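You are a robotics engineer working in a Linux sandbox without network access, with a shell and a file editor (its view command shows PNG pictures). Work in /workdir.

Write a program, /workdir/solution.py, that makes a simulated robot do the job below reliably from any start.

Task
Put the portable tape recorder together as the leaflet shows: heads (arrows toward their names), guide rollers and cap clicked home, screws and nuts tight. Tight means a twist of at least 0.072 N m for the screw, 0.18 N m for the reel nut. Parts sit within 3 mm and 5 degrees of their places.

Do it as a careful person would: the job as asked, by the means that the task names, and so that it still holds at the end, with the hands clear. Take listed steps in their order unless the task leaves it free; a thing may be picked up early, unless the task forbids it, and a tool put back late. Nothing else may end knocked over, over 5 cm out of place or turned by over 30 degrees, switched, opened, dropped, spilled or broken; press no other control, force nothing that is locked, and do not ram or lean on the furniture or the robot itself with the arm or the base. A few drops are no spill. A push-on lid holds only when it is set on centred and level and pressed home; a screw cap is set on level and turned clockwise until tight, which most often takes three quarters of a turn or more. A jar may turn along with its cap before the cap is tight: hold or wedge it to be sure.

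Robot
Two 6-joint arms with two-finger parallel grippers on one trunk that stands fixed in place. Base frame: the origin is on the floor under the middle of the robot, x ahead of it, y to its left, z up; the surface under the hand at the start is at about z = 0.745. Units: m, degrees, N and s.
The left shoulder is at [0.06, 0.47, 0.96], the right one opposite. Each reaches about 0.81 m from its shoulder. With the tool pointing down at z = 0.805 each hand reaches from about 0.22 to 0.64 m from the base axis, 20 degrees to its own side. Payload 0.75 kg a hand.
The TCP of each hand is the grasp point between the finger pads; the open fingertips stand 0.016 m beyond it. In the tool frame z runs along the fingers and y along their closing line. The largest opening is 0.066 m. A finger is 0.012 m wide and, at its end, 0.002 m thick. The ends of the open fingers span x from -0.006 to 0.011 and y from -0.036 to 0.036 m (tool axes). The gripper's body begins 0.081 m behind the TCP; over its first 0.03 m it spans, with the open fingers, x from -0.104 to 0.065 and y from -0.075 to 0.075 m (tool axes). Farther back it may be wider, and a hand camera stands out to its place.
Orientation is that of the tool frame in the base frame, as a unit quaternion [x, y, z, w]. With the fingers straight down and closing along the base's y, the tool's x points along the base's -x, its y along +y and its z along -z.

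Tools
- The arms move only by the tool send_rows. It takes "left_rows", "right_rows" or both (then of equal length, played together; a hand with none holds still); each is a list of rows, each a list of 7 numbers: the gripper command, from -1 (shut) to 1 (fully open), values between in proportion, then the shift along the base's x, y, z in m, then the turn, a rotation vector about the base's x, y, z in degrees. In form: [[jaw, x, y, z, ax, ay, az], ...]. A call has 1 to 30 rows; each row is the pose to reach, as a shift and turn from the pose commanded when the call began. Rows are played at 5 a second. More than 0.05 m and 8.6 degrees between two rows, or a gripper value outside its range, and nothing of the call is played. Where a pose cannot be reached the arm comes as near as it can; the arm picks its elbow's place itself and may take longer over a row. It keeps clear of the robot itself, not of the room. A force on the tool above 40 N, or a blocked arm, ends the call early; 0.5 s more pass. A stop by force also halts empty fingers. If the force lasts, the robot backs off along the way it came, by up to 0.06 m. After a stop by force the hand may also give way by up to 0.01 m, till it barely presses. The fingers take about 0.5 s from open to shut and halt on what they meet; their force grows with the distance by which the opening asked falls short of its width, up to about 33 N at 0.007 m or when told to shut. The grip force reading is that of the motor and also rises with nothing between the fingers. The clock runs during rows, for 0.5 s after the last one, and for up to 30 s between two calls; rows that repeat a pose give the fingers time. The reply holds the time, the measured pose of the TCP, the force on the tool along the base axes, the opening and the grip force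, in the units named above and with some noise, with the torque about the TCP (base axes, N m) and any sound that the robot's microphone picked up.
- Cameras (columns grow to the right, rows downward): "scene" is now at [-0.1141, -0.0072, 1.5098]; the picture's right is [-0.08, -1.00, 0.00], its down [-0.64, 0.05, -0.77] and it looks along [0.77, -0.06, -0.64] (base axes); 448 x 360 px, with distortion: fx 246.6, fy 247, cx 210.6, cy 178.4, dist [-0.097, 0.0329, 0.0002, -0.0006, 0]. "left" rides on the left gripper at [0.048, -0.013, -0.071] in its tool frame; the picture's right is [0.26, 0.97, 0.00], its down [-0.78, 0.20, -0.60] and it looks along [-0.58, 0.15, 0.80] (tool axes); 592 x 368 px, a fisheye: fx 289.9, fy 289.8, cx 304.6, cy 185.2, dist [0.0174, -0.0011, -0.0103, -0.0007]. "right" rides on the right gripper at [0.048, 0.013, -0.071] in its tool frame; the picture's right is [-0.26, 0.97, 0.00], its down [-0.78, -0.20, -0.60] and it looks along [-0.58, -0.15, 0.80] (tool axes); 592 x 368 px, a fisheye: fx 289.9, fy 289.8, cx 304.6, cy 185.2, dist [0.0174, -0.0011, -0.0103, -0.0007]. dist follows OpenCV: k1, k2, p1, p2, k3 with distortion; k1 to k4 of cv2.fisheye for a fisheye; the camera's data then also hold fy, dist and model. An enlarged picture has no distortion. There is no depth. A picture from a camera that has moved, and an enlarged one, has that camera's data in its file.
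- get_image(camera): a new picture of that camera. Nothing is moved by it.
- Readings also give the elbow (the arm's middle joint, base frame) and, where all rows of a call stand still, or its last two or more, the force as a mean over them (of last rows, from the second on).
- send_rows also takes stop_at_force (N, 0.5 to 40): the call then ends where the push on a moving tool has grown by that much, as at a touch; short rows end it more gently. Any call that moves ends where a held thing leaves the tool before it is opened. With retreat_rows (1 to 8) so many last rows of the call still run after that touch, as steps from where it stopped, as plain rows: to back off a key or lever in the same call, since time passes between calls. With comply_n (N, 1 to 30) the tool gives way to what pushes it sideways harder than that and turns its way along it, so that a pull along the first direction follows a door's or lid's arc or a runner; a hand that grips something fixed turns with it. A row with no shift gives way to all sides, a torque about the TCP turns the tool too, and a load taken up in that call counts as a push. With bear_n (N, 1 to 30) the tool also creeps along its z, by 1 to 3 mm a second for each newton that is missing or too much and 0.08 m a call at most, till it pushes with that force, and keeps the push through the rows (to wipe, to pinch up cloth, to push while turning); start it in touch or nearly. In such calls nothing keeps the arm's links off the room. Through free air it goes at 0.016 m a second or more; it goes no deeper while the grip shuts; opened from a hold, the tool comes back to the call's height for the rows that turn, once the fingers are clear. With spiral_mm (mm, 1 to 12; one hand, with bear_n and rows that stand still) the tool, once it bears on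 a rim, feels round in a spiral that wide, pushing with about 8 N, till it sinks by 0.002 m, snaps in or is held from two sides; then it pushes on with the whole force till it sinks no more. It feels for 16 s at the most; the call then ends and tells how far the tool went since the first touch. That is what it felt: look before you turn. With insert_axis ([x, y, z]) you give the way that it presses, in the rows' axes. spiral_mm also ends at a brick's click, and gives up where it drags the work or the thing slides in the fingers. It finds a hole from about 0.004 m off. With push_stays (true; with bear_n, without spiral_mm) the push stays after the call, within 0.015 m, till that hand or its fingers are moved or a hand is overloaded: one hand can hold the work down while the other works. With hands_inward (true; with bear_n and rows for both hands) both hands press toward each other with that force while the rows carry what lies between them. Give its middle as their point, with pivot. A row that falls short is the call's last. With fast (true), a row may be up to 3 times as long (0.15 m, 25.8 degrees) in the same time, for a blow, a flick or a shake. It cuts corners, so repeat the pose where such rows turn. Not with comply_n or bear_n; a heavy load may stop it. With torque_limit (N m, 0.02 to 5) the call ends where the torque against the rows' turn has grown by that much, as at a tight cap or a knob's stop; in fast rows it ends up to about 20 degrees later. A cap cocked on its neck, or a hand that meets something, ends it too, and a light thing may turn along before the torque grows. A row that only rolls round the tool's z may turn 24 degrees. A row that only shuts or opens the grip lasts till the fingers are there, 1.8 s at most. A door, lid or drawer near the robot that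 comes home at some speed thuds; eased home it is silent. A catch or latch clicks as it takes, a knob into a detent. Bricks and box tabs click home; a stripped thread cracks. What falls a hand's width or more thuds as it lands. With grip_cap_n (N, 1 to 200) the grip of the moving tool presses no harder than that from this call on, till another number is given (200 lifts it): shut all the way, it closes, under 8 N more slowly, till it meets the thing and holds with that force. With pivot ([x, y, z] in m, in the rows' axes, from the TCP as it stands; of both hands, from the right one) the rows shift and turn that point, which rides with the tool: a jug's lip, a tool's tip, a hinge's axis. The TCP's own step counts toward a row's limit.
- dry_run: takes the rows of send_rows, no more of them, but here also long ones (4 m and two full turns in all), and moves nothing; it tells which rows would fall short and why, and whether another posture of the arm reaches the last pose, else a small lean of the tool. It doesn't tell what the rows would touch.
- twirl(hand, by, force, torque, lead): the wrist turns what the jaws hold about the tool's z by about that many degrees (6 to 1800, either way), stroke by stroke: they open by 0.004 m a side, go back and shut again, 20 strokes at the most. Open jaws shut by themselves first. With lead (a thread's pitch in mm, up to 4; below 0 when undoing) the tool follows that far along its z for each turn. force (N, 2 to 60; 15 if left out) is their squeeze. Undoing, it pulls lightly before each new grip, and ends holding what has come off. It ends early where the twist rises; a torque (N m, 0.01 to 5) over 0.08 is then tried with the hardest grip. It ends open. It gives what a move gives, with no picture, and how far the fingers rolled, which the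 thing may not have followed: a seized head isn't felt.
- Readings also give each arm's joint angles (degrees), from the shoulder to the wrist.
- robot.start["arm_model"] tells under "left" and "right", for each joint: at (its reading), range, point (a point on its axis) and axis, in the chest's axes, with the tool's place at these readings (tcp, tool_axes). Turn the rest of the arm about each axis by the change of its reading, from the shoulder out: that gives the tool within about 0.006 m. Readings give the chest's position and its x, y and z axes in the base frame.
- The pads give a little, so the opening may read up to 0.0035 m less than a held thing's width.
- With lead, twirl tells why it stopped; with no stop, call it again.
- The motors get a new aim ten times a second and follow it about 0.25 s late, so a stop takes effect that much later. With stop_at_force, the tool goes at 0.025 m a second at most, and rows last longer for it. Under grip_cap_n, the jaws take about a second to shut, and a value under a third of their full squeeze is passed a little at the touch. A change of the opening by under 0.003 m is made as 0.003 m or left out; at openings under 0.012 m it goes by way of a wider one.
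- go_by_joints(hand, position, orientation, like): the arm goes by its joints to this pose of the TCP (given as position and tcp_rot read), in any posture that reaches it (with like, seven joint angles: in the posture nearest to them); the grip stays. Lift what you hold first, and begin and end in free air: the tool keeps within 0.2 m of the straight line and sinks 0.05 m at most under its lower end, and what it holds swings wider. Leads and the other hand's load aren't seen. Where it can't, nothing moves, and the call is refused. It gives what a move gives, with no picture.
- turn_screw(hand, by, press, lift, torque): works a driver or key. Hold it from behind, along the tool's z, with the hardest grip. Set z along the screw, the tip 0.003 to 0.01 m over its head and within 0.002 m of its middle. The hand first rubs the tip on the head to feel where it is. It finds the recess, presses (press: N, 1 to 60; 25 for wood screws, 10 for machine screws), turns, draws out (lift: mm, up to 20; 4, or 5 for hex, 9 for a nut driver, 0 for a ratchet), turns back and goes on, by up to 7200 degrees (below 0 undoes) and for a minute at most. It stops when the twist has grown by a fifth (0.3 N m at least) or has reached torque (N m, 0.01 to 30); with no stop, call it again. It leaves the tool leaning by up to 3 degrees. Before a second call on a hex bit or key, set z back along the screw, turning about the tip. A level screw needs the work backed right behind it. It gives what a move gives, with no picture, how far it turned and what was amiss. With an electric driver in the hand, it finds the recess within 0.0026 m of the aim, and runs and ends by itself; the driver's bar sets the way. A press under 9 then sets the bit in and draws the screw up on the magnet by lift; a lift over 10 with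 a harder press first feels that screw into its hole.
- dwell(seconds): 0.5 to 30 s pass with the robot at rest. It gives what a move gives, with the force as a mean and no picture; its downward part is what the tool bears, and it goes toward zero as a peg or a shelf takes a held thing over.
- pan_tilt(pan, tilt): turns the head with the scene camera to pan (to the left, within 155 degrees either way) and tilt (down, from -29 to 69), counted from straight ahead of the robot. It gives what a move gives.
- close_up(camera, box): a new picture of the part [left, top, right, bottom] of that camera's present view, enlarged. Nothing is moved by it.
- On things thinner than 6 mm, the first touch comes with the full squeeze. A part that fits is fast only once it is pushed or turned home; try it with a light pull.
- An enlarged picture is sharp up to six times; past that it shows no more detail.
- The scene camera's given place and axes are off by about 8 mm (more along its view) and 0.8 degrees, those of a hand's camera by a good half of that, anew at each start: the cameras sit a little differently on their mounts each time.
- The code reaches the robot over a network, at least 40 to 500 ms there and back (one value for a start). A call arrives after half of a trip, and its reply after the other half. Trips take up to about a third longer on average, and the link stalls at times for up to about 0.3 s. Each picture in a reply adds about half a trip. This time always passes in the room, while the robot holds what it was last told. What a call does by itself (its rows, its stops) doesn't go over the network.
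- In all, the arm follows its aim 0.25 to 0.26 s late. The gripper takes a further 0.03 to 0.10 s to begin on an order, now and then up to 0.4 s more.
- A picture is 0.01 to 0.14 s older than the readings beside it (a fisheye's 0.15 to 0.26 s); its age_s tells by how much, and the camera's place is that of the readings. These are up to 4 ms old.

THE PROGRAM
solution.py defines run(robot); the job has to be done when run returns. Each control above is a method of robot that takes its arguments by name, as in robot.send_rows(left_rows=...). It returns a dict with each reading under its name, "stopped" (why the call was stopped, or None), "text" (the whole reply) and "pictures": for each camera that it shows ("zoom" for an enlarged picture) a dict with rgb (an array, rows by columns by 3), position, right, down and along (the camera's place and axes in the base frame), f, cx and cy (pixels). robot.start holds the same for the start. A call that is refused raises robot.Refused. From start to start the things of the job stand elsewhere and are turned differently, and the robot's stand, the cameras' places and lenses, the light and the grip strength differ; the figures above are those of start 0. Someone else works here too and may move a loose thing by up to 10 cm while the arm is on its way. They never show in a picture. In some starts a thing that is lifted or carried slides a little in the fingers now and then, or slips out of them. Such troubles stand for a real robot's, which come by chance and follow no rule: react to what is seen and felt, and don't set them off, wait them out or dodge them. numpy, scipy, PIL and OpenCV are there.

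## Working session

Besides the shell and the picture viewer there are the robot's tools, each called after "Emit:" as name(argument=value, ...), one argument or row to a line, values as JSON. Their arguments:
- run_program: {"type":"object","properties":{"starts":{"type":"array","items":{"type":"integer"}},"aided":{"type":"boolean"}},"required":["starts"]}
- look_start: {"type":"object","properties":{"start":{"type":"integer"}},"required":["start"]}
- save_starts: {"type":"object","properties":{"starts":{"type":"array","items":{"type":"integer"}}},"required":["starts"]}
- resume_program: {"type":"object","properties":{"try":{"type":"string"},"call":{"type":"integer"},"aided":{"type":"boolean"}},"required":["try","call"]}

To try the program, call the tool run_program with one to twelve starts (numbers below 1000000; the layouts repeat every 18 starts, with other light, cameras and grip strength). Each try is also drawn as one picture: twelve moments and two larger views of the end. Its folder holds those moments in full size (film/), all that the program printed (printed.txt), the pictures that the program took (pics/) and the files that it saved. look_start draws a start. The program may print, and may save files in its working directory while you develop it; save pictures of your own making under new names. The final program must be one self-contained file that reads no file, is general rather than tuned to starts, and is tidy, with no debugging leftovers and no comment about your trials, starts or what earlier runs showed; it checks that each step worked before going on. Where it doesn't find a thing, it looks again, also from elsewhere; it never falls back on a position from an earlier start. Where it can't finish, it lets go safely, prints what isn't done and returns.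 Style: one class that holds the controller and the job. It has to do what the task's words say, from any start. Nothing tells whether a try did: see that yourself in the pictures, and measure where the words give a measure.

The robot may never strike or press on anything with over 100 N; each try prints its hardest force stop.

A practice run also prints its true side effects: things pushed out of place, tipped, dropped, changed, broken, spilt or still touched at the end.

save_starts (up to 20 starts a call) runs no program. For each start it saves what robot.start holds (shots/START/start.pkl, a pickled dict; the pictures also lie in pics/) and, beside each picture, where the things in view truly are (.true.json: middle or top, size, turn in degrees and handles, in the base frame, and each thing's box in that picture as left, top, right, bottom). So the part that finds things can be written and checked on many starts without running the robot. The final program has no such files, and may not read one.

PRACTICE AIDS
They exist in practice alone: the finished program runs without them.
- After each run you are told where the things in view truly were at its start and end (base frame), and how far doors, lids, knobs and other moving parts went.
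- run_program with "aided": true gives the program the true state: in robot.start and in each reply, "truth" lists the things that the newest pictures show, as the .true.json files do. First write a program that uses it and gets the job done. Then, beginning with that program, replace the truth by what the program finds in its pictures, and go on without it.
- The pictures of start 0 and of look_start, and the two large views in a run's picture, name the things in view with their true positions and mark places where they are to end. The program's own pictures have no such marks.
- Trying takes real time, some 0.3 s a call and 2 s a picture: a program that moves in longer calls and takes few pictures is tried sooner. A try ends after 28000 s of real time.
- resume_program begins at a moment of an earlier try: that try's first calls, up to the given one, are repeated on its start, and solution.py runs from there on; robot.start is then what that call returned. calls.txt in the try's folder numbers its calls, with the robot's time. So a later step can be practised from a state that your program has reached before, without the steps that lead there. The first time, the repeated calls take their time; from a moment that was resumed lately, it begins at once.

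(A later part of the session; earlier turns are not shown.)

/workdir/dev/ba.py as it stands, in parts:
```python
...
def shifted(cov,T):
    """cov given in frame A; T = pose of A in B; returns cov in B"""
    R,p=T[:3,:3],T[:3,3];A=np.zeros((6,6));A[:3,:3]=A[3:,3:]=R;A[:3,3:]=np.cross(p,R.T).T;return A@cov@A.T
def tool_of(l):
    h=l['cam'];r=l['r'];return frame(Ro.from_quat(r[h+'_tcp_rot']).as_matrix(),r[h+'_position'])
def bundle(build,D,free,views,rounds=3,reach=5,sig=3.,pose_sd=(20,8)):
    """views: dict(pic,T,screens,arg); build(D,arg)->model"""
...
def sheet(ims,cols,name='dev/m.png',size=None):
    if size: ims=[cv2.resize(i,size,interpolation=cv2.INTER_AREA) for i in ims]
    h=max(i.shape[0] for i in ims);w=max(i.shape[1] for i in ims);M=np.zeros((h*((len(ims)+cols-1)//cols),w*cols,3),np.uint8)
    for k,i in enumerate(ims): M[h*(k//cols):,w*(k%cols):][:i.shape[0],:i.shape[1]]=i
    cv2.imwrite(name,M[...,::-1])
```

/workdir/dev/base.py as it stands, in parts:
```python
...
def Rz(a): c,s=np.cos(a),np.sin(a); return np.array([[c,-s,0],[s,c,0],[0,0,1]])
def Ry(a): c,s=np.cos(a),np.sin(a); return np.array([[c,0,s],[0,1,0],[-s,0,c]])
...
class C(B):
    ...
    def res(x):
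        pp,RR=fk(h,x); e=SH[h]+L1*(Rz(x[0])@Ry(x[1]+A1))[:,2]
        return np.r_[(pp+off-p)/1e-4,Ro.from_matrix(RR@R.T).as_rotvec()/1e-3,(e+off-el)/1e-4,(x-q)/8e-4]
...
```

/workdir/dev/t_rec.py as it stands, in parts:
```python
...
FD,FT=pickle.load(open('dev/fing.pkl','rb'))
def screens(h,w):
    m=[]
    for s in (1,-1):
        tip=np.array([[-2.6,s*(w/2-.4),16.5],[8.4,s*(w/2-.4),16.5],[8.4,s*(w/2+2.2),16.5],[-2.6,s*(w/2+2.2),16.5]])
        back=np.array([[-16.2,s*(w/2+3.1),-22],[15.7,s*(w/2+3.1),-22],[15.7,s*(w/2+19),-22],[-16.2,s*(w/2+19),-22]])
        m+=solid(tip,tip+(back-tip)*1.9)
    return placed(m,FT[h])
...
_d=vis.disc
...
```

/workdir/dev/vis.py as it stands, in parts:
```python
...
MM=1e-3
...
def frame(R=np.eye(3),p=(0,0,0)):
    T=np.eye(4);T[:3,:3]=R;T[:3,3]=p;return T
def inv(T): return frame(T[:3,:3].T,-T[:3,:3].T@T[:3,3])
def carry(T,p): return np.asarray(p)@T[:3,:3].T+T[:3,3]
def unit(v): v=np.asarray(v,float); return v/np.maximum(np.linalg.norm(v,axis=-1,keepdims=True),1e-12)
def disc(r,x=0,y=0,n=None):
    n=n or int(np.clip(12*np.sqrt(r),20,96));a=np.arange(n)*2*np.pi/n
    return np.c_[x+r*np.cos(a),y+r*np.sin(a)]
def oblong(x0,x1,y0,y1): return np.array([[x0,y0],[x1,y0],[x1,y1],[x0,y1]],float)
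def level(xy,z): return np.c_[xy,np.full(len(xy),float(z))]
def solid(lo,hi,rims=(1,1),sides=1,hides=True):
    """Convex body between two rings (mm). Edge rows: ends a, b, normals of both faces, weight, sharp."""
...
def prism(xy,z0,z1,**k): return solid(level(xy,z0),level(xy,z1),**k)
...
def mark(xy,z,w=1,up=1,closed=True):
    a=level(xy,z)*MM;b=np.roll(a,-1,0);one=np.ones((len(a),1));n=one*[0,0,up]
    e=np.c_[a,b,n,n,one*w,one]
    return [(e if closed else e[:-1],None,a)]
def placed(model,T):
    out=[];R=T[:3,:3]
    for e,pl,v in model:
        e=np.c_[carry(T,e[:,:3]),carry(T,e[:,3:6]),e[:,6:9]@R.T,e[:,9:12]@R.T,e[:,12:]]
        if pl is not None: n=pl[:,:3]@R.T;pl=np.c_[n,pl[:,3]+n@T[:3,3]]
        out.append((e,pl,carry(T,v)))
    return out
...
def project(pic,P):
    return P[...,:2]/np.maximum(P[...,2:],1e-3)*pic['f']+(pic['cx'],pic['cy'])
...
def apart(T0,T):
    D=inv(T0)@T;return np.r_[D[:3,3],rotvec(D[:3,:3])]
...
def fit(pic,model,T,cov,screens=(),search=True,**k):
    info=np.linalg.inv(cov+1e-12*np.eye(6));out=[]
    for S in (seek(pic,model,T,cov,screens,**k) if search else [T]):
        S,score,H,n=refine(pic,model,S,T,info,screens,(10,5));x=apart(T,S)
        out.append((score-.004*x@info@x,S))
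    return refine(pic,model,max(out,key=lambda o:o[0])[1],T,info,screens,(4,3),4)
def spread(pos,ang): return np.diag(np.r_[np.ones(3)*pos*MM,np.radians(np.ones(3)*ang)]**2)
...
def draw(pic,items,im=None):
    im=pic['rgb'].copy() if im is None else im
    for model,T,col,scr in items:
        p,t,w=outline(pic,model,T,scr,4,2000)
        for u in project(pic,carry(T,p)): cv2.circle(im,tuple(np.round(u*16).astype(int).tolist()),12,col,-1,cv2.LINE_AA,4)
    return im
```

View /workdir/dev/m.png

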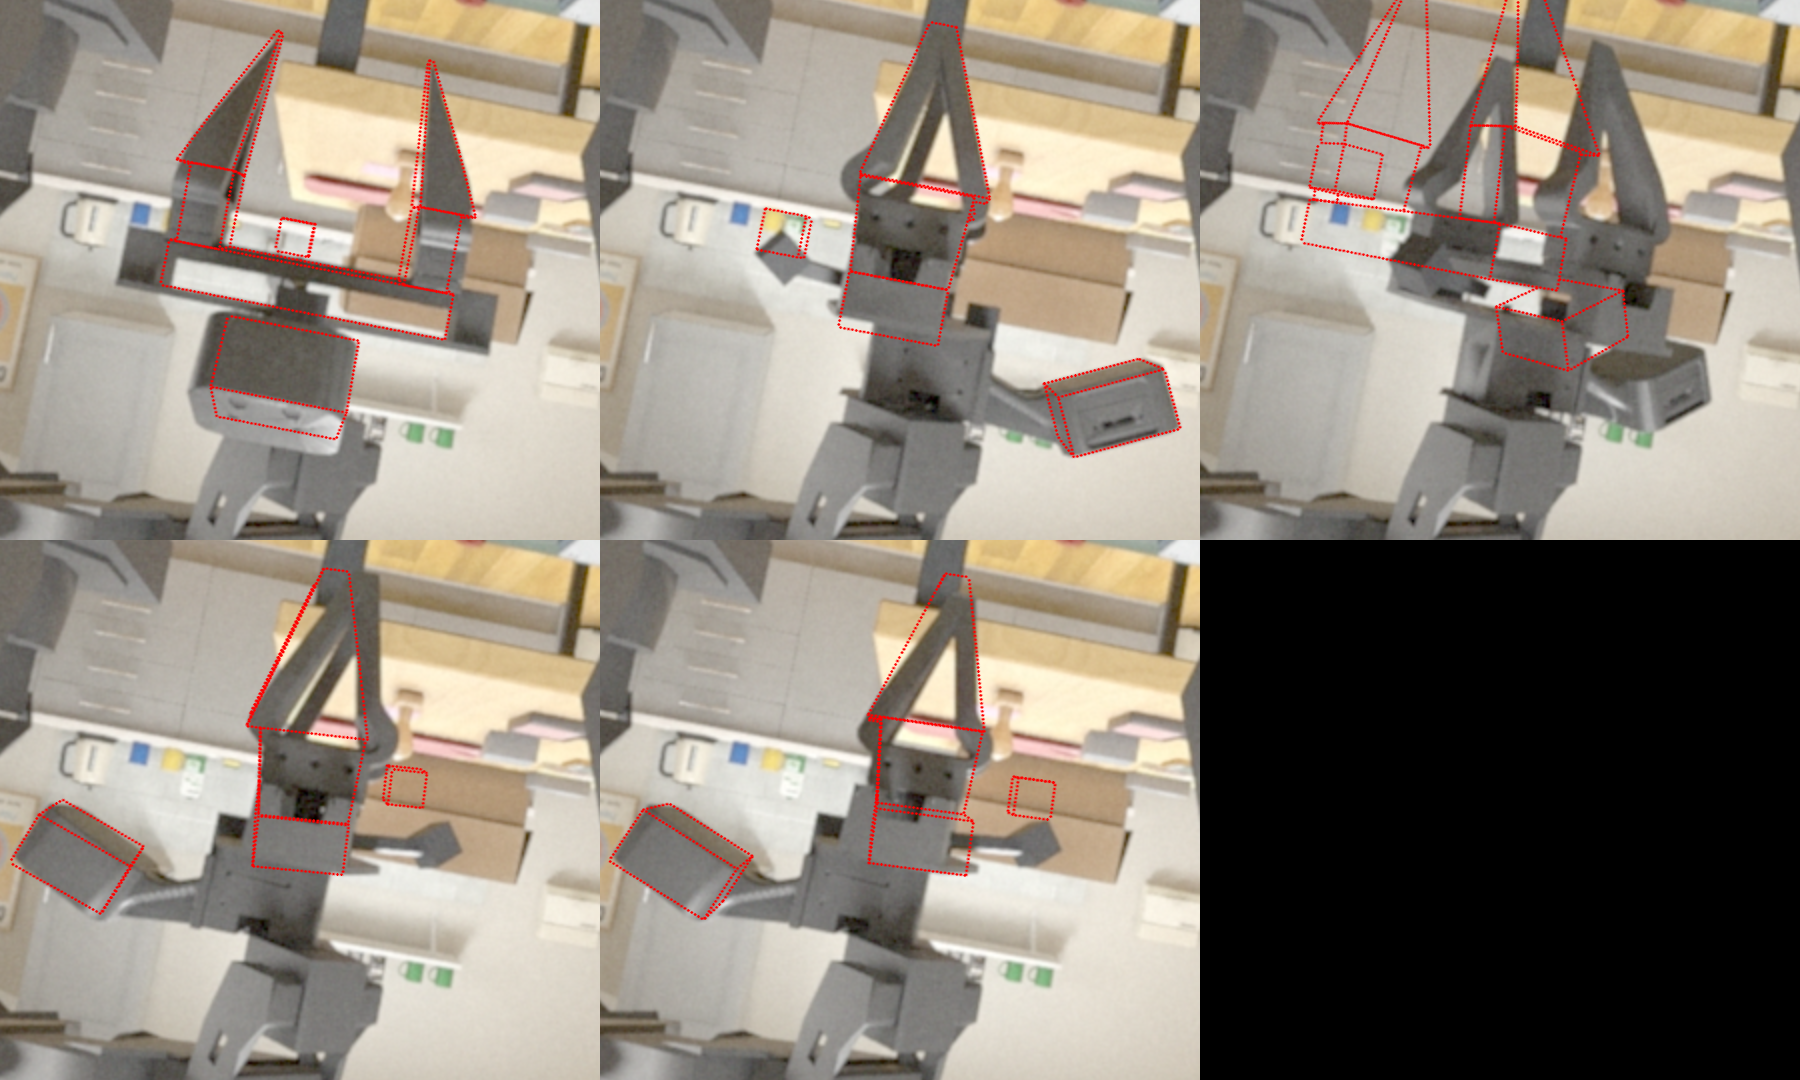

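```bash
cd /workdir
python3 - <<'E'
import sys; sys.path.insert(0,'dev')
from ba import *
L=pickle.load(open('runs/007_start54/log.pkl','rb'))
ims=[]
for i in (3,4,5,8,9,10,11,12,13,14,15,6):
    im=(np.sqrt(L[i]['pic']['rgb']/255)*255).astype(np.uint8).copy();cv2.putText(im,f"{i} f{L[i]['pic']['f']:.0f}",(5,30),0,1,(255,255,0),2);ims.append(im)
sheet(ims,4,size=(480,480))
E
```

```text
(no output)
```

View /workdir/dev/m.png

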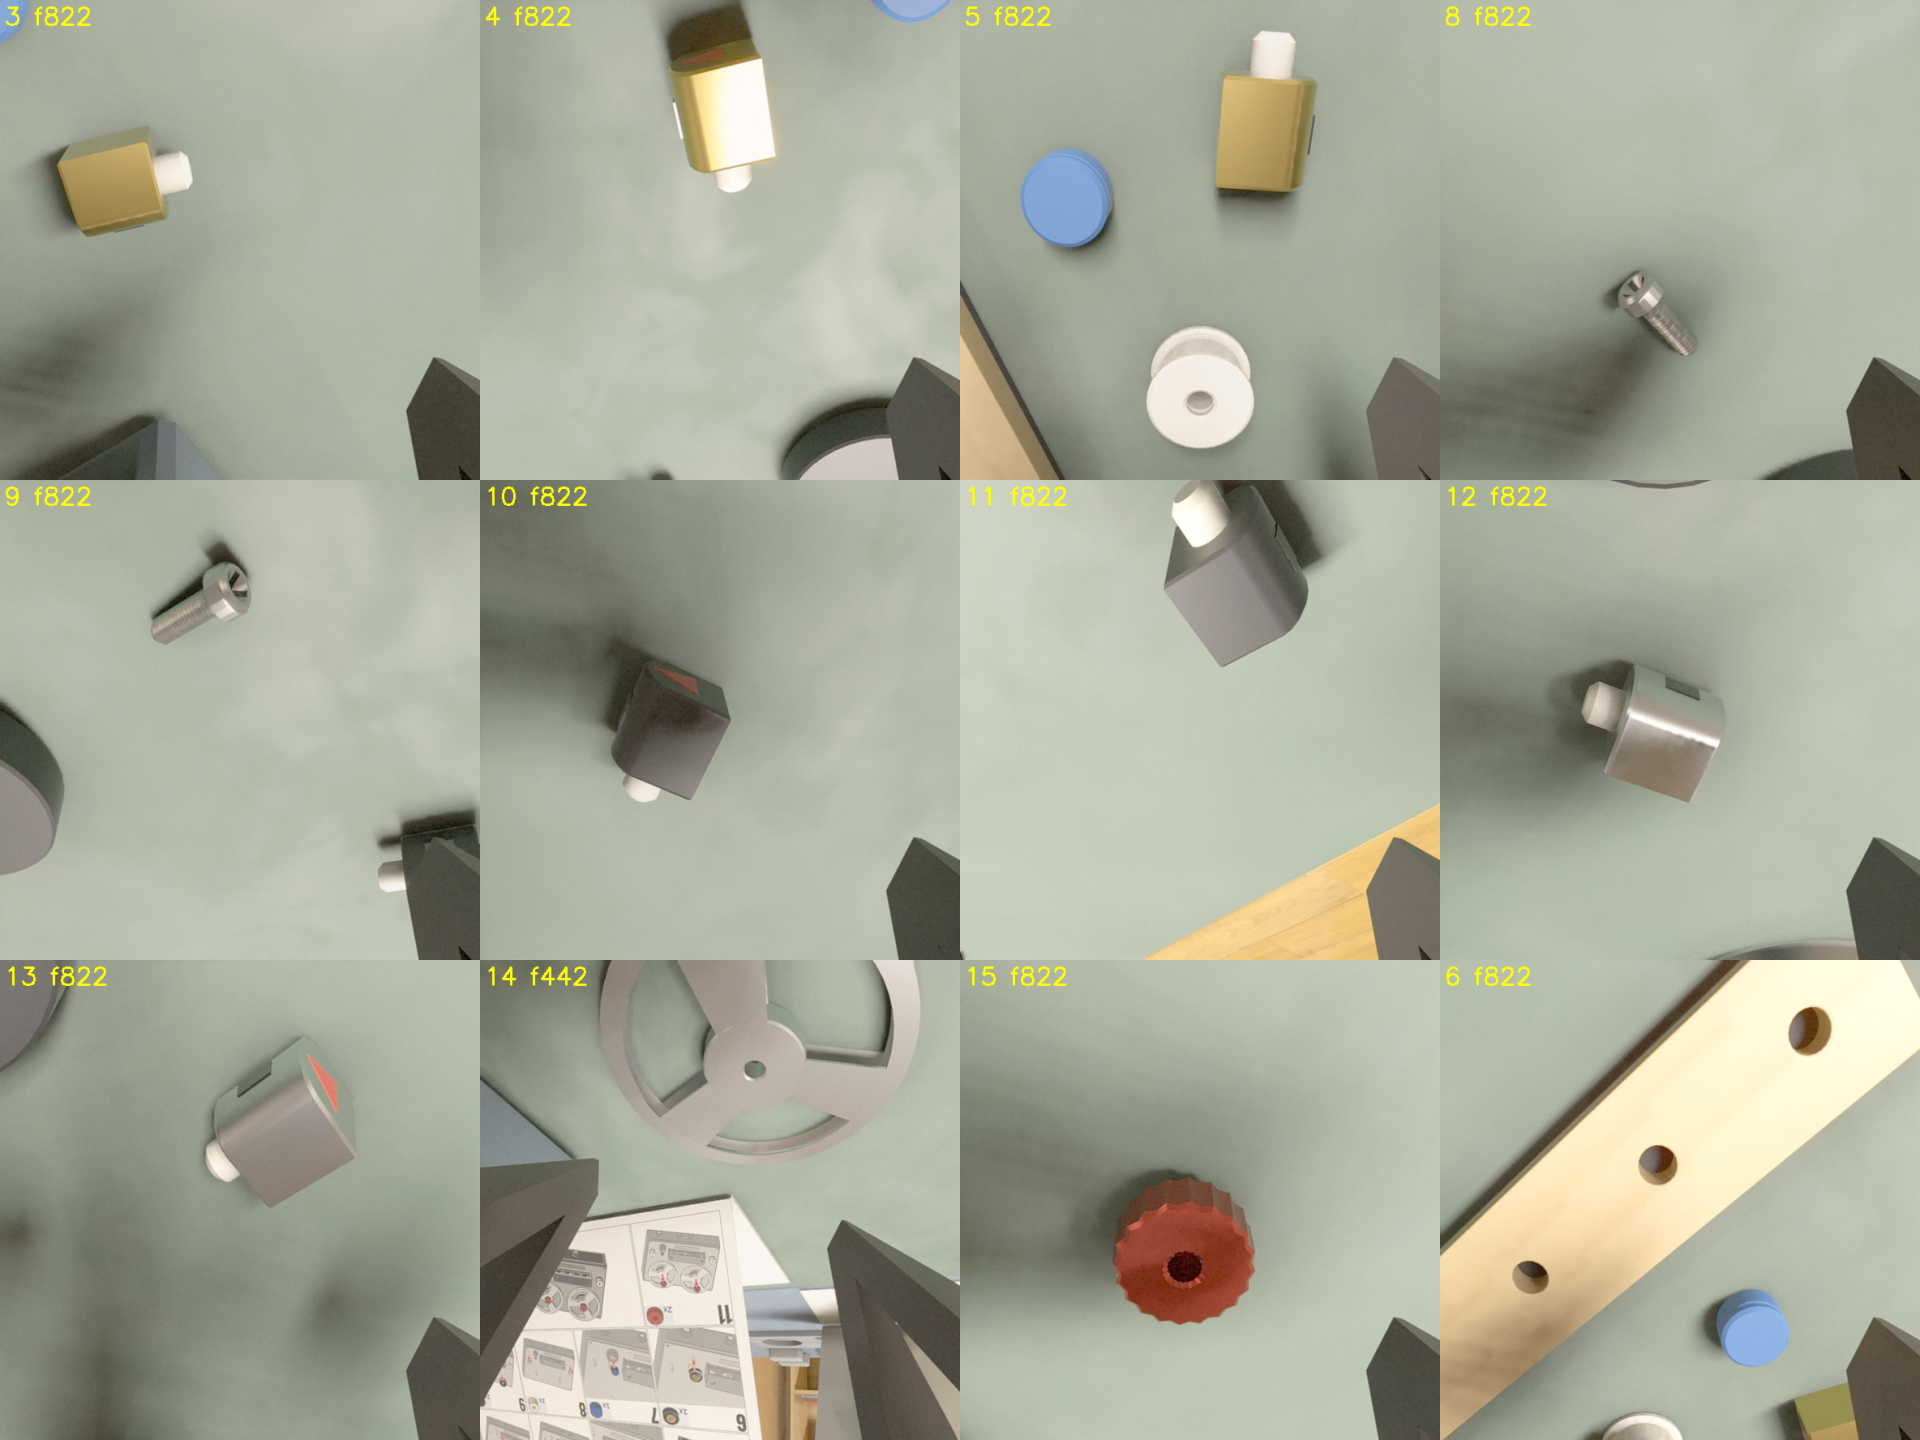

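```bash
cd /workdir; python3 - <<'E'
import json,glob,collections,numpy as np
S=collections.defaultdict(collections.Counter)
for f in glob.glob('shots/*/pics/*.true.json'):
    d=json.load(open(f));d=d if isinstance(d,list) else d.get('things',d)
    for t in d: S[t['name']][(tuple(int(round(x*1000)) for x in t['size']),t['tilt'],t['centre'][2],tuple(t['foot_top_z']))]+=1
for k,v in S.items(): print(k,v.most_common(4))
E
cat >> dev/vis.py <<'E'
def lathe(profile,x=0,y=0,weights=None,n=None):
    """Edges of a turned surface; the profile (r, z in mm) runs with the material on its left."""
    pr=np.asarray(profile,float);n=n or len(disc(pr[:,0].max()));a=(np.arange(n)+.5)*2*np.pi/n;one=np.ones((n,1));rows=[]
    d=unit(np.diff(pr,axis=0));faces=[np.c_[dz*np.cos(a),dz*np.sin(a),-dr*one] for dr,dz in d]
    rings=[level(disc(r,x,y,n),z)*MM for r,z in pr];weights=np.ones(len(pr)) if weights is None else weights
    for i,ring in enumerate(rings):
        if pr[i,0]>0 and weights[i]>0: rows.append(np.c_[ring,np.roll(ring,-1,0),faces[max(i-1,0)],faces[min(i,len(d)-1)],one*weights[i],one])
        if i<len(d) and d[i,1]>.1: rows.append(np.c_[ring,rings[i+1],faces[i],np.roll(faces[i],1,0),one,0*one])
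    return [(np.vstack(rows),None,np.vstack(rings))]
def core(r,z0,z1,x=0,y=0): return solid(level(disc(r,x,y,24),z0),level(disc(r,x,y,24),z1),rims=(0,0),sides=0)
E
cat > dev/t_parts.py <<'E'
import sys; sys.path.insert(0,'dev')
from ba import *
from t_rec import screens,FT
import vis; from t_rec import _d
vis.disc=lambda r,x=0,y=0,n=None:_d(r,x,y,n or 48)
LL={'L':pickle.load(open('runs/007_start54/log.pkl','rb')),'R':pickle.load(open('runs/008_start0/log.pkl','rb'))}
def o(D): return type('o',(),D)
def sleeve(D,a=None):
    g=o(D);return lathe([(0,0),(g.R-g.c,0),(g.R,g.c),(g.R,g.H-g.c),(g.R-g.c,g.H),(g.r+g.b,g.H),(g.r,g.H-g.b),(g.r,g.H-5)],weights=[0,1,1,1,1,1,1,0])+core(g.R-.3,.9,g.H-1.2)
def pinch(D,a=None):
    g=o(D);return lathe([(0,g.z),(g.R-g.t,g.z),(g.R,g.z+g.t),(g.R,g.H-g.z-g.t),(g.R-g.t,g.H-g.z),(g.h,g.H-g.z),(g.h,g.H-g.c),(g.h-g.c,g.H),(g.r+g.b,g.H),(g.r,g.H-g.b),(g.r,g.H-5)],weights=[0,1,1,1,1,0,1,1,1,1,0])+core(g.R-.3,2,g.H-2)
def guide(D,a=None):
    g=o(D);return lathe([(0,0),(g.R-g.c,0),(g.R,g.c),(g.R,g.f),(g.B,g.f2),(g.B,g.H-g.f2),(g.R,g.H-g.f),(g.R,g.H-g.c),(g.R-g.c,g.H),(g.r+g.b,g.H),(g.r,g.H-g.b),(g.r,g.H-5)],weights=[0,1,1,1,1,0,1,1,1,1,1,0])+core(g.R-.1,.5,g.f-.2)+core(g.B-.1,.5,g.H-1)+core(g.R-.1,g.H-g.f,g.H-.9)
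def cap(D,a=None):
    g=o(D);return lathe([(0,0),(g.R-g.c,0),(g.R,g.c),(g.R,g.g0),(g.R,g.g1),(g.R,g.H-g.t),(g.R-g.t,g.H),(0,g.H)])+core(g.R-.3,.9,g.H-1.2)
def nut(D,a=None):
    g=o(D);return lathe([(0,0),(g.R,0),(g.R,g.H),(g.r+g.b,g.H),(g.r,g.H-g.b),(g.r,g.H-5)],weights=[0,1,1,1,1,0])+core(g.R-.3,.2,g.H-1.2)
def screw(D,a=None):
    g=o(D);return lathe([(0,0),(g.r-g.b,0),(g.r,g.b),(g.r,g.s),(g.R,g.s),(g.R,g.H-g.c),(g.R-g.c,g.H),(0,g.H)])+core(g.R-.1,g.s,g.H-.8)+core(g.r-.1,.8,g.s)
def head(D,a=None):
    g=o(D);half=[(g.W,g.B),(g.W,g.y0),(g.x1,g.y1),(g.x2,g.y2),(g.x3,g.y3),(1.5,g.F)];xy=np.array(half+[(-x,y) for x,y in half[::-1]])
    return prism(xy,0,g.H)+lathe([(0,-g.L),(g.r-g.b,-g.L),(g.r,-g.L+g.b2),(g.r,0),(g.r+1,0)],y=g.py,weights=[0,1,.5,1,0])+core(g.r-.1,1.5-g.L,0,0,g.py)+mark([(0,g.a0),(g.aw,g.a1),(-g.aw,g.a1)],g.H)
def cover(D,a=None):
    g=o(D);return prism(oblong(-g.W,g.W,-g.B,g.B),0,g.H)+mark(disc(g.r,g.x,g.y,24),g.H)+mark(disc(g.r,-g.x,g.y,24),g.H)
def reel(D,a=None):
    g=o(D);m=[]
    for z in (g.t,g.H):
        m+=lathe([(g.ri,z-g.t),(g.R,z-g.t),(g.R,z),(g.ri,z)],weights=[0,1,1,0],n=72)
    m+=lathe([(g.r+5,g.H),(g.r+g.b,g.H),(g.r,g.H-g.b),(g.r,g.H-5)],weights=[0,1,1,0])
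    for k in range(3):
        a=np.radians(np.linspace(g.a1,120-g.a1,12));b=np.radians(np.linspace(120-g.a0,g.a0,8))
        m+=placed(mark(np.r_[np.c_[np.cos(a),np.sin(a)]*g.ri,np.c_[np.cos(b),np.sin(b)]*g.h],g.H),frame(Rz(k*2*np.pi/3)))
    return m+core(g.R,g.H-g.t,g.H-1)
up=lambda x,y,yaw=0:frame(Rz(np.radians(yaw)),[x,y,.745])
def lying(x,y,z,h,az,side,tilt=90): return frame(Rz(np.radians(az))@Ry(np.radians(-tilt))@Rz(side*np.pi),[x,y,z])@frame(p=[0,0,-h*MM])
P=dict(
sleeve=(sleeve,dict(R=7,H=20,c=1,r=3.2,b=.7),'R',[('R',3,[up(.314,-.44)])]),
pinch=(pinch,dict(R=14,H=16,z=1,t=1,h=7.5,c=.7,r=3.2,b=.7),'R',[('R',i,[up(.343,-.355)]) for i in(1,2,4)]),
guide=(guide,dict(R=12.5,H=18,c=.5,f=1.8,f2=2,B=10,r=3.2,b=.7),'R',[('R',2,[up(.427,-.348)]),('R',4,[up(.427,-.348)]),('R',13,[up(.405,.015)]),('L',5,[up(.405,.015)])]),
table=(sleeve,dict(R=27,H=14,c=.6,r=4.2,b=.7),'R',[('R',4,[up(.496,-.374)]),('R',5,[up(.496,-.374)]),('R',6,[up(.496,-.374)]),('R',14,[up(.457,.185)])]),
cap=(cap,dict(R=9,H=12,c=.6,t=1,g0=7,g1=8),'R',[('R',13,[up(.391,.066)]),('L',5,[up(.391,.066)]),('L',6,[up(.391,.066)])]),
nut=(nut,dict(R=13.1,H=15,r=3,b=.7),'R',[('L',15,[up(.584,.284)])]),
screw=(screw,dict(R=4.5,H=20,s=15,r=2.4,b=.6,c=.6),'H',[(h,i,[lying(x,y,.7485,10,az,0,81) for az in range(0,360,20)]) for h,i,x,y in(('L',8,.378,.183),('L',9,.378,.183),('R',12,.407,-.083))]),
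head=(head,dict(W=9,B=9,H=18,y0=-3,x1=8.3,y1=-5.5,x2=6.5,y2=-7.3,x3=4,y3=-8.3,F=-8.8,L=8,r=3.8,b=1.2,b2=1.5,py=0,a0=-6,a1=4,aw=5),'W',[('L',i,[lying(x,y,.754,5,az,s) for az in range(0,360,20) for s in(0,1)]) for i,x,y in[(3,.435,.069),(4,.435,.069),(5,.435,.069),(10,.371,.275),(11,.371,.275),(12,.52,.16),(13,.52,.16)]]),
cover=(cover,dict(W=75,B=16.5,H=34,r=2.8,x=64,y=0),'x',[('R',i,[up(.429,-.203,-88)]) for i in(9,10,11)]),
reel=(reel,dict(R=63.5,H=11,t=1.5,ri=55,h=20,r=4.2,b=.7,a0=24,a1=17),'R',[(h,i,[up(x,y,a) for a in range(0,120,15)]) for h,i,x,y in(('R',6,.632,-.369),('R',7,.632,-.369),('R',8,.632,-.369),('L',14,.664,.161))]),
)
ims=[]
for name in sys.argv[1:]:
    build,D,fix,vs=P[name];views=[]
    for k,i,Ts in vs:
        l=LL[k][i];h=l['cam'];tool=tool_of(l);scr=screens(h,66);res=[]
        for Rw in Ts:
            T0=FT[h]@frame(Rz(np.radians(5.5 if h=='right' else -4.4)))@inv(tool)@Rw
            cov=shifted(spread(6,2.5),inv(Rw)@tool)+spread(2,[1,1,1] if len(Ts)==1 else 5)
            T,sc,H,n=fit(l['pic'],build(D),T0,cov,scr,keep=3 if len(Ts)>1 else 8,tries=3000 if len(Ts)>1 else 10000);res.append((sc,T,apart(T0,T)))
        res.sort(key=lambda r:-r[0]);sc,T,e=res[0];print(name,k,i,[round(r[0],2) for r in res[:4]],e*[1e3,1e3,1e3,57,57,57])
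        views.append(dict(pic=l['pic'],T=T,screens=scr))
    D=bundle(build,dict(D),[k for k in D if k!=fix],views,rounds=3,reach=4,sig=.7,pose_sd=(5,2))
    for v in views:
        pic=v['pic'];u=project(pic,carry(v['T'],np.vstack([m[2] for m in build(D)])));c=(u.min(0)+u.max(0))/2;s=min((u.max(0)-u.min(0)).max()*1.2,700);k=380/s
        big=dict(pic,rgb=cv2.warpAffine((np.sqrt(pic['rgb']/255)*255).astype(np.uint8),np.array([[k,0,190-k*c[0]],[0,k,190-k*c[1]]]),(380,380)),f=pic['f']*k,cx=190+k*(pic['cx']-c[0]),cy=190+k*(pic['cy']-c[1]))
        ims.append(draw(big,[(build(D),v['T'],(255,0,0),v['screens'])]))
sheet(ims,5)
E
python3 dev/t_parts.py sleeve pinch guide table cap nut screw
```

```text
portable tape recorder [(((300, 221, 106), 0, 0.798, (0.745, 0.85)), 54)]
head cover [(((150, 33, 34), 0, 0.762, (0.745, 0.779)), 54)]
reel table [(((54, 54, 14), 0, 0.752, (0.745, 0.759)), 108)]
empty reel [(((127, 125, 11), 0, 0.75, (0.745, 0.756)), 108)]
capstan sleeve [(((14, 14, 20), 0, 0.755, (0.745, 0.765)), 45)]
pinch roller [(((28, 28, 16), 0, 0.753, (0.745, 0.761)), 54)]
erase head [(((18, 18, 26), 90, 0.754, (0.745, 0.763)), 51), (((18, 18, 26), 117, 0.759, (0.745, 0.773)), 3)]
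record head [(((18, 18, 26), 90, 0.754, (0.745, 0.763)), 54)]
playback head [(((18, 18, 26), 90, 0.754, (0.745, 0.763)), 51), (((18, 18, 26), 115, 0.758, (0.745, 0.772)), 3)]
screw [(((9, 9, 20), 81, 0.748, (0.741, 0.755)), 72), (((9, 9, 20), 81, 0.749, (0.742, 0.755)), 30)]
guide roller [(((25, 25, 18), 0, 0.754, (0.745, 0.763)), 108)]
roller cap [(((18, 18, 12), 0, 0.751, (0.745, 0.757)), 51)]
reel nut [(((27, 27, 15), 0, 0.752, (0.745, 0.76)), 18)]
sleeve R 3 [0.67] [-7.75 -0.51  6.93  0.27  1.74 -0.28]
round 0 n 331 med 0.09862089907205203
round 1 n 344 med 0.09195615818384348
round 2 n 350 med 0.09763045587261186
H=20.75(0.40), c=0.82(0.02), r=3.32(0.02), b=0.86(0.03)
pinch R 1 [0.67] [-8.13 -0.4   8.03  0.1   0.78 -0.52]
pinch R 2 [0.6] [-10.36 -10.38   3.27  -1.54   3.01  -0.32]
pinch R 4 [0.61] [ -4.73 -11.68   3.64  -0.42  -0.08   0.1 ]
round 0 n 1715 med 0.2795469986780632
round 1 n 1792 med 0.1303585572086507
round 2 n 1792 med 0.1207795791008336
H=17.10(0.08), z=2.00(0.02), t=0.81(0.01), h=7.52(0.01), c=0.83(0.01), r=3.34(0.01), b=0.83(0.01)
guide R 2 [0.72] [ -6.97 -12.4    0.91  -1.25  -0.36  -2.4 ]
guide R 4 [0.84] [ -1.66 -12.03   2.39  -0.25  -0.59  -1.63]
guide R 13 [0.75] [ -3.4  -12.24  -0.67  -0.59   0.03  -0.7 ]
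guide L 5 [0.68] [-4.31 -5.31  2.6  -2.31  1.28 -0.41]
round 0 n 1726 med 0.25932689078725135
round 1 n 1745 med 0.1926270590848142
round 2 n 1737 med 0.1896140977549172
H=17.89(0.04), c=0.80(0.02), f=2.13(0.02), f2=2.76(0.05), B=10.39(0.03), r=3.18(0.02), b=0.81(0.03)
table R 4 [0.82] [ -1.35 -12.86   2.43  -0.1   -0.52  -2.28]
table R 5 [0.77] [-13.01 -10.66   4.64  -0.54   1.31  -2.08]
table R 6 [0.74] [-12.13  -5.92   2.71  -0.83   1.3   -1.  ]
table R 14 [0.91] [-4.76 -8.32 -2.82 -0.67  1.15 -0.22]
round 0 n 1189 med 0.26788416296129286
round 1 n 1192 med 0.1908507673141575
round 2 n 1178 med 0.17511854211420003
H=14.52(0.07), c=0.77(0.02), r=4.35(0.01), b=0.82(0.02)
cap R 13 [0.8] [ -2.81 -12.41  -1.4   -0.55   0.32  -0.43]
cap L 5 [0.86] [-3.04 -5.35  2.11 -2.37  1.44  0.44]
cap L 6 [0.76] [-5.5  -5.67  1.05 -2.21  1.53 -0.51]
round 0 n 834 med 0.1499528299309712
round 1 n 839 med 0.14110086913966421Traceback (most recent call last):
  File "/workdir/dev/t_parts.py", line 59, in <module>
    D=bundle(build,dict(D),[k for k in D if k!=fix],views,rounds=3,reach=4,sig=.7,pose_sd=(5,2))
  File "/workdir/dev/ba.py", line 32, in bundle
    r2=allr({**D,k:D[k]+1e-3})[1];J[:,a]=(r2-r)/1e-3
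       ~~~~^^^^^^^^^^^^^^^^^^^
  File "/workdir/dev/ba.py", line 29, in allr
    es=E(D);es=[e if e is not None else es[0] for e in es];return es,np.concatenate([rv(v,o,e,v['T']) for v,o,e in zip(views,obs,es)])
                                                                                     ~~^^^^^^^^^^^^^^
  File "/workdir/dev/ba.py", line 23, in rv
    idx,f,q,n=o;p=e[idx,:3]+(e[idx,3:6]-e[idx,:3])*f[:,None];return ((project(v['pic'],carry(T,p))-q)*n).sum(1)
                  ~^^^^^^^^
IndexError: index 480 is out of bounds for axis 0 with size 480
```

View /workdir/dev/m.png

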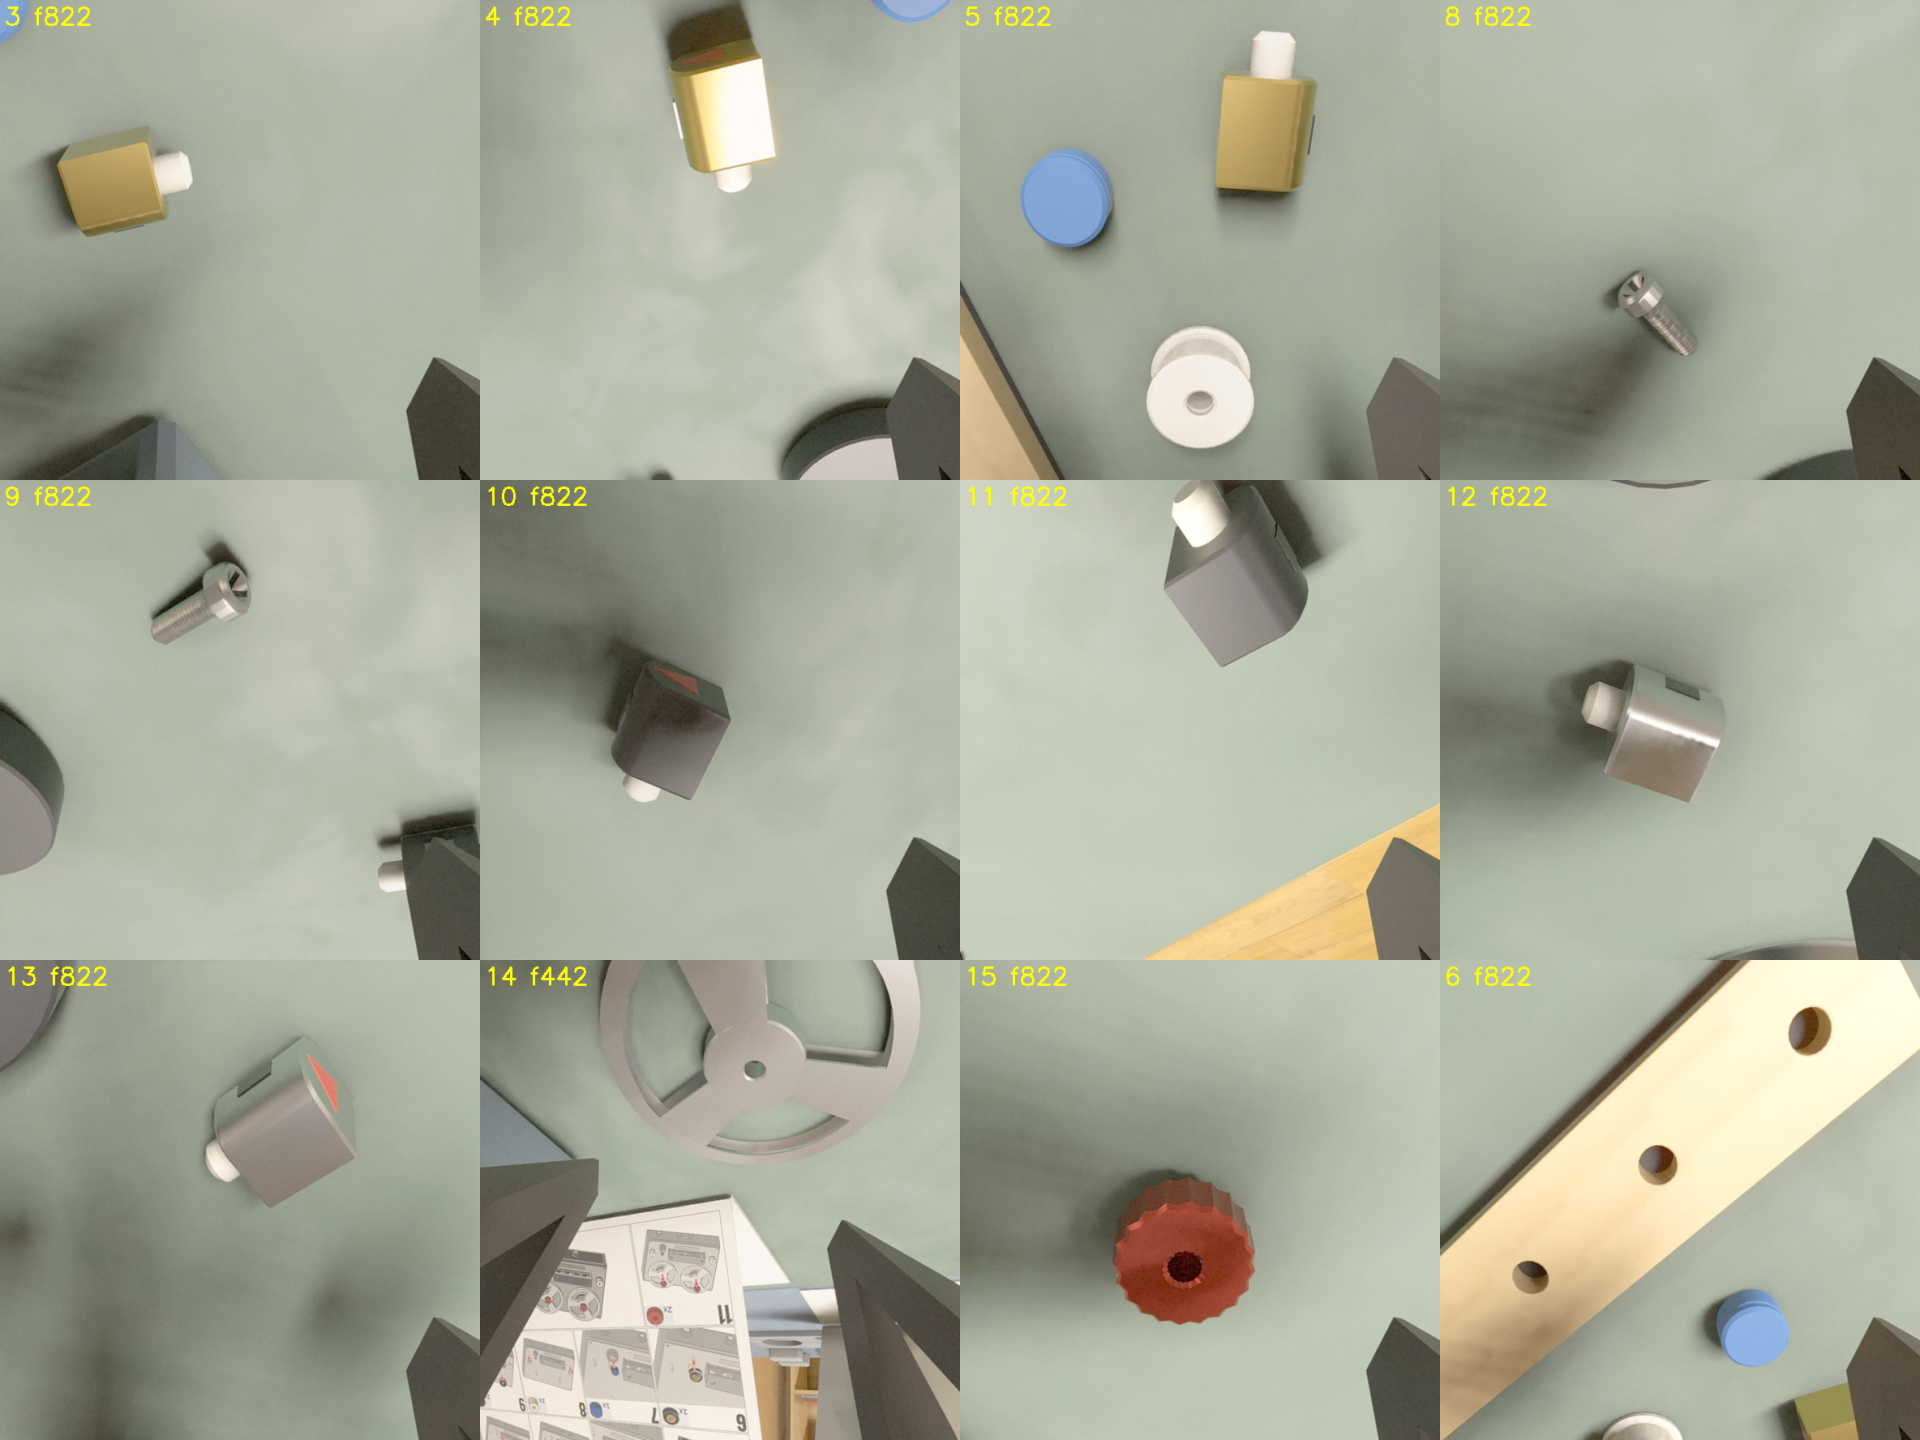

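```bash
cd /workdir; sed -i "s/dict(R=9,H=12,c=.6,t=1,g0=7,g1=8)/dict(R=9,H=12,c=.8,t=.8,g0=4,g1=7)/" dev/t_parts.py; python3 dev/t_parts.py cap nut screw head cover reel 2>&1 | grep -v "^round"
```

```text
cap R 13 [0.73] [ -3.06 -12.79  -1.3   -1.14   0.64  -0.39]
cap L 5 [0.77] [-3.26 -5.51  0.86 -2.02  0.78  0.38]
cap L 6 [0.7] [-5.37 -5.77  0.45 -2.18  2.42 -0.17]
Traceback (most recent call last):
  File "/workdir/dev/t_parts.py", line 59, in <module>
    D=bundle(build,dict(D),[k for k in D if k!=fix],views,rounds=3,reach=4,sig=.7,pose_sd=(5,2))
  File "/workdir/dev/ba.py", line 30, in bundle
    es,r=allr(D);N=len(free)+6*len(groups);J=np.zeros((len(r),N))
         ~~~~^^^
  File "/workdir/dev/ba.py", line 29, in allr
    es=E(D);es=[e if e is not None else es[0] for e in es];return es,np.concatenate([rv(v,o,e,v['T']) for v,o,e in zip(views,obs,es)])
                                                                                     ~~^^^^^^^^^^^^^^
  File "/workdir/dev/ba.py", line 23, in rv
    idx,f,q,n=o;p=e[idx,:3]+(e[idx,3:6]-e[idx,:3])*f[:,None];return ((project(v['pic'],carry(T,p))-q)*n).sum(1)
                  ~^^^^^^^^
IndexError: index 480 is out of bounds for axis 0 with size 480
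```

```bash
cd /workdir; sed -i "s/(g.R,g.g0),(g.R,g.g1),/(g.R,g.g0),/; s/c=.8,t=.8,g0=4,g1=7/c=.8,t=.8,g0=6/" dev/t_parts.py; python3 dev/t_parts.py cap nut screw head cover reel 2>&1 | grep -v "^round"
```

```text
cap R 13 [0.79] [ -2.99 -12.69  -1.37  -1.14   0.6   -0.27]
cap L 5 [0.82] [-3.36 -5.57  0.65 -2.11  0.91  0.52]
cap L 6 [0.73] [-5.42 -5.74  0.53 -2.25  2.33 -0.5 ]
H=11.34(0.19), c=0.06(0.21), t=0.95(0.02), g0=6.95(0.19)
nut L 15 [0.45] [ 1.   -2.56 -0.38 -3.06  0.6   0.14]
H=15.26(0.22), r=3.27(0.03), b=0.01(0.03)
screw L 8 [0.55, 0.52, 0.38, 0.33] [-3.89 -4.43 -0.27  4.38 -4.69  0.89]
screw L 9 [0.58, 0.58, 0.42, 0.34] [ -6.35  -1.1    4.24 -19.12  -2.55   0.95]
screw R 12 [0.49, 0.46, 0.39, 0.38] [ 7.16 -1.68 -6.7  -1.15  0.84  0.05]
R=4.46(0.03), s=15.09(0.04), r=2.53(0.02), b=0.86(0.06), c=0.47(0.04)
head L 3 [0.73, 0.73, 0.7, 0.64] [  3.62   0.96   6.03 -13.01   5.8   -1.05]
head L 4 [0.74, 0.72, 0.72, 0.68] [ 1.48 -7.01 -5.02  2.84  3.26  6.89]
head L 5 [0.75, 0.75, 0.75, 0.73] [-1.46 -0.57  5.31 -8.14 -5.5  10.67]
head L 10 [0.63, 0.63, 0.63, 0.56] [  2.9   -1.39  -3.11  23.24 -15.87   1.53]
head L 11 [0.62, 0.61, 0.61, 0.57] [  0.54  -8.03   4.55 -15.73  -0.53   3.99]
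head L 12 [0.67, 0.66, 0.64, 0.61] [ 1.04  2.39 -2.59  8.09 -1.45  2.31]
head L 13 [0.68, 0.68, 0.54, 0.53] [  6.36   1.9    0.2  -10.27   0.75  -3.67]
B=8.71(0.27), H=17.74(0.10), y0=-3.53(0.41), x1=8.44(0.17), y1=-5.45(0.30), x2=6.40(0.35), y2=-7.19(0.31), x3=3.82(0.34), y3=-8.34(0.27), F=-8.66(0.26), L=7.92(0.06), r=3.87(0.03), b=1.86(0.09), b2=1.68(0.05), py=-0.10(0.26), a0=-5.45(0.40), a1=4.10(0.64), aw=4.81(0.39)
cover R 9 [0.94] [  7.62 -13.29  -0.57  -1.16  -0.87  -1.  ]
cover R 10 [0.94] [-1.98  8.91  6.59  0.89  2.01 -0.33]
cover R 11 [0.77] [ 9.51 -2.78  2.29 -0.43 -1.5  -1.09]
W=74.92(0.06), B=16.50(0.02), H=33.46(0.41), r=3.15(0.03), y=0.10(0.04)
reel R 6 [0.76, 0.75, 0.67, 0.67] [-12.35  -8.67  -0.43  -0.59   1.48  -3.67]
reel R 7 [0.56, 0.52, 0.47, 0.45] [-1.99 14.63  2.56  1.03 -0.33 10.45]
reel R 8 [0.82, 0.74, 0.73, 0.7] [-9.09  1.51  6.38  1.04  1.6  -2.39]
reel L 14 [0.68, 0.67, 0.67, 0.58] [ 1.32 -0.53  4.24 -1.14  1.64 11.4 ]
H=11.00(0.04), t=1.30(0.02), ri=54.99(0.02), h=21.20(0.02), r=4.34(0.02), b=0.80(0.03), a0=28.50(0.06), a1=15.75(0.03)
```

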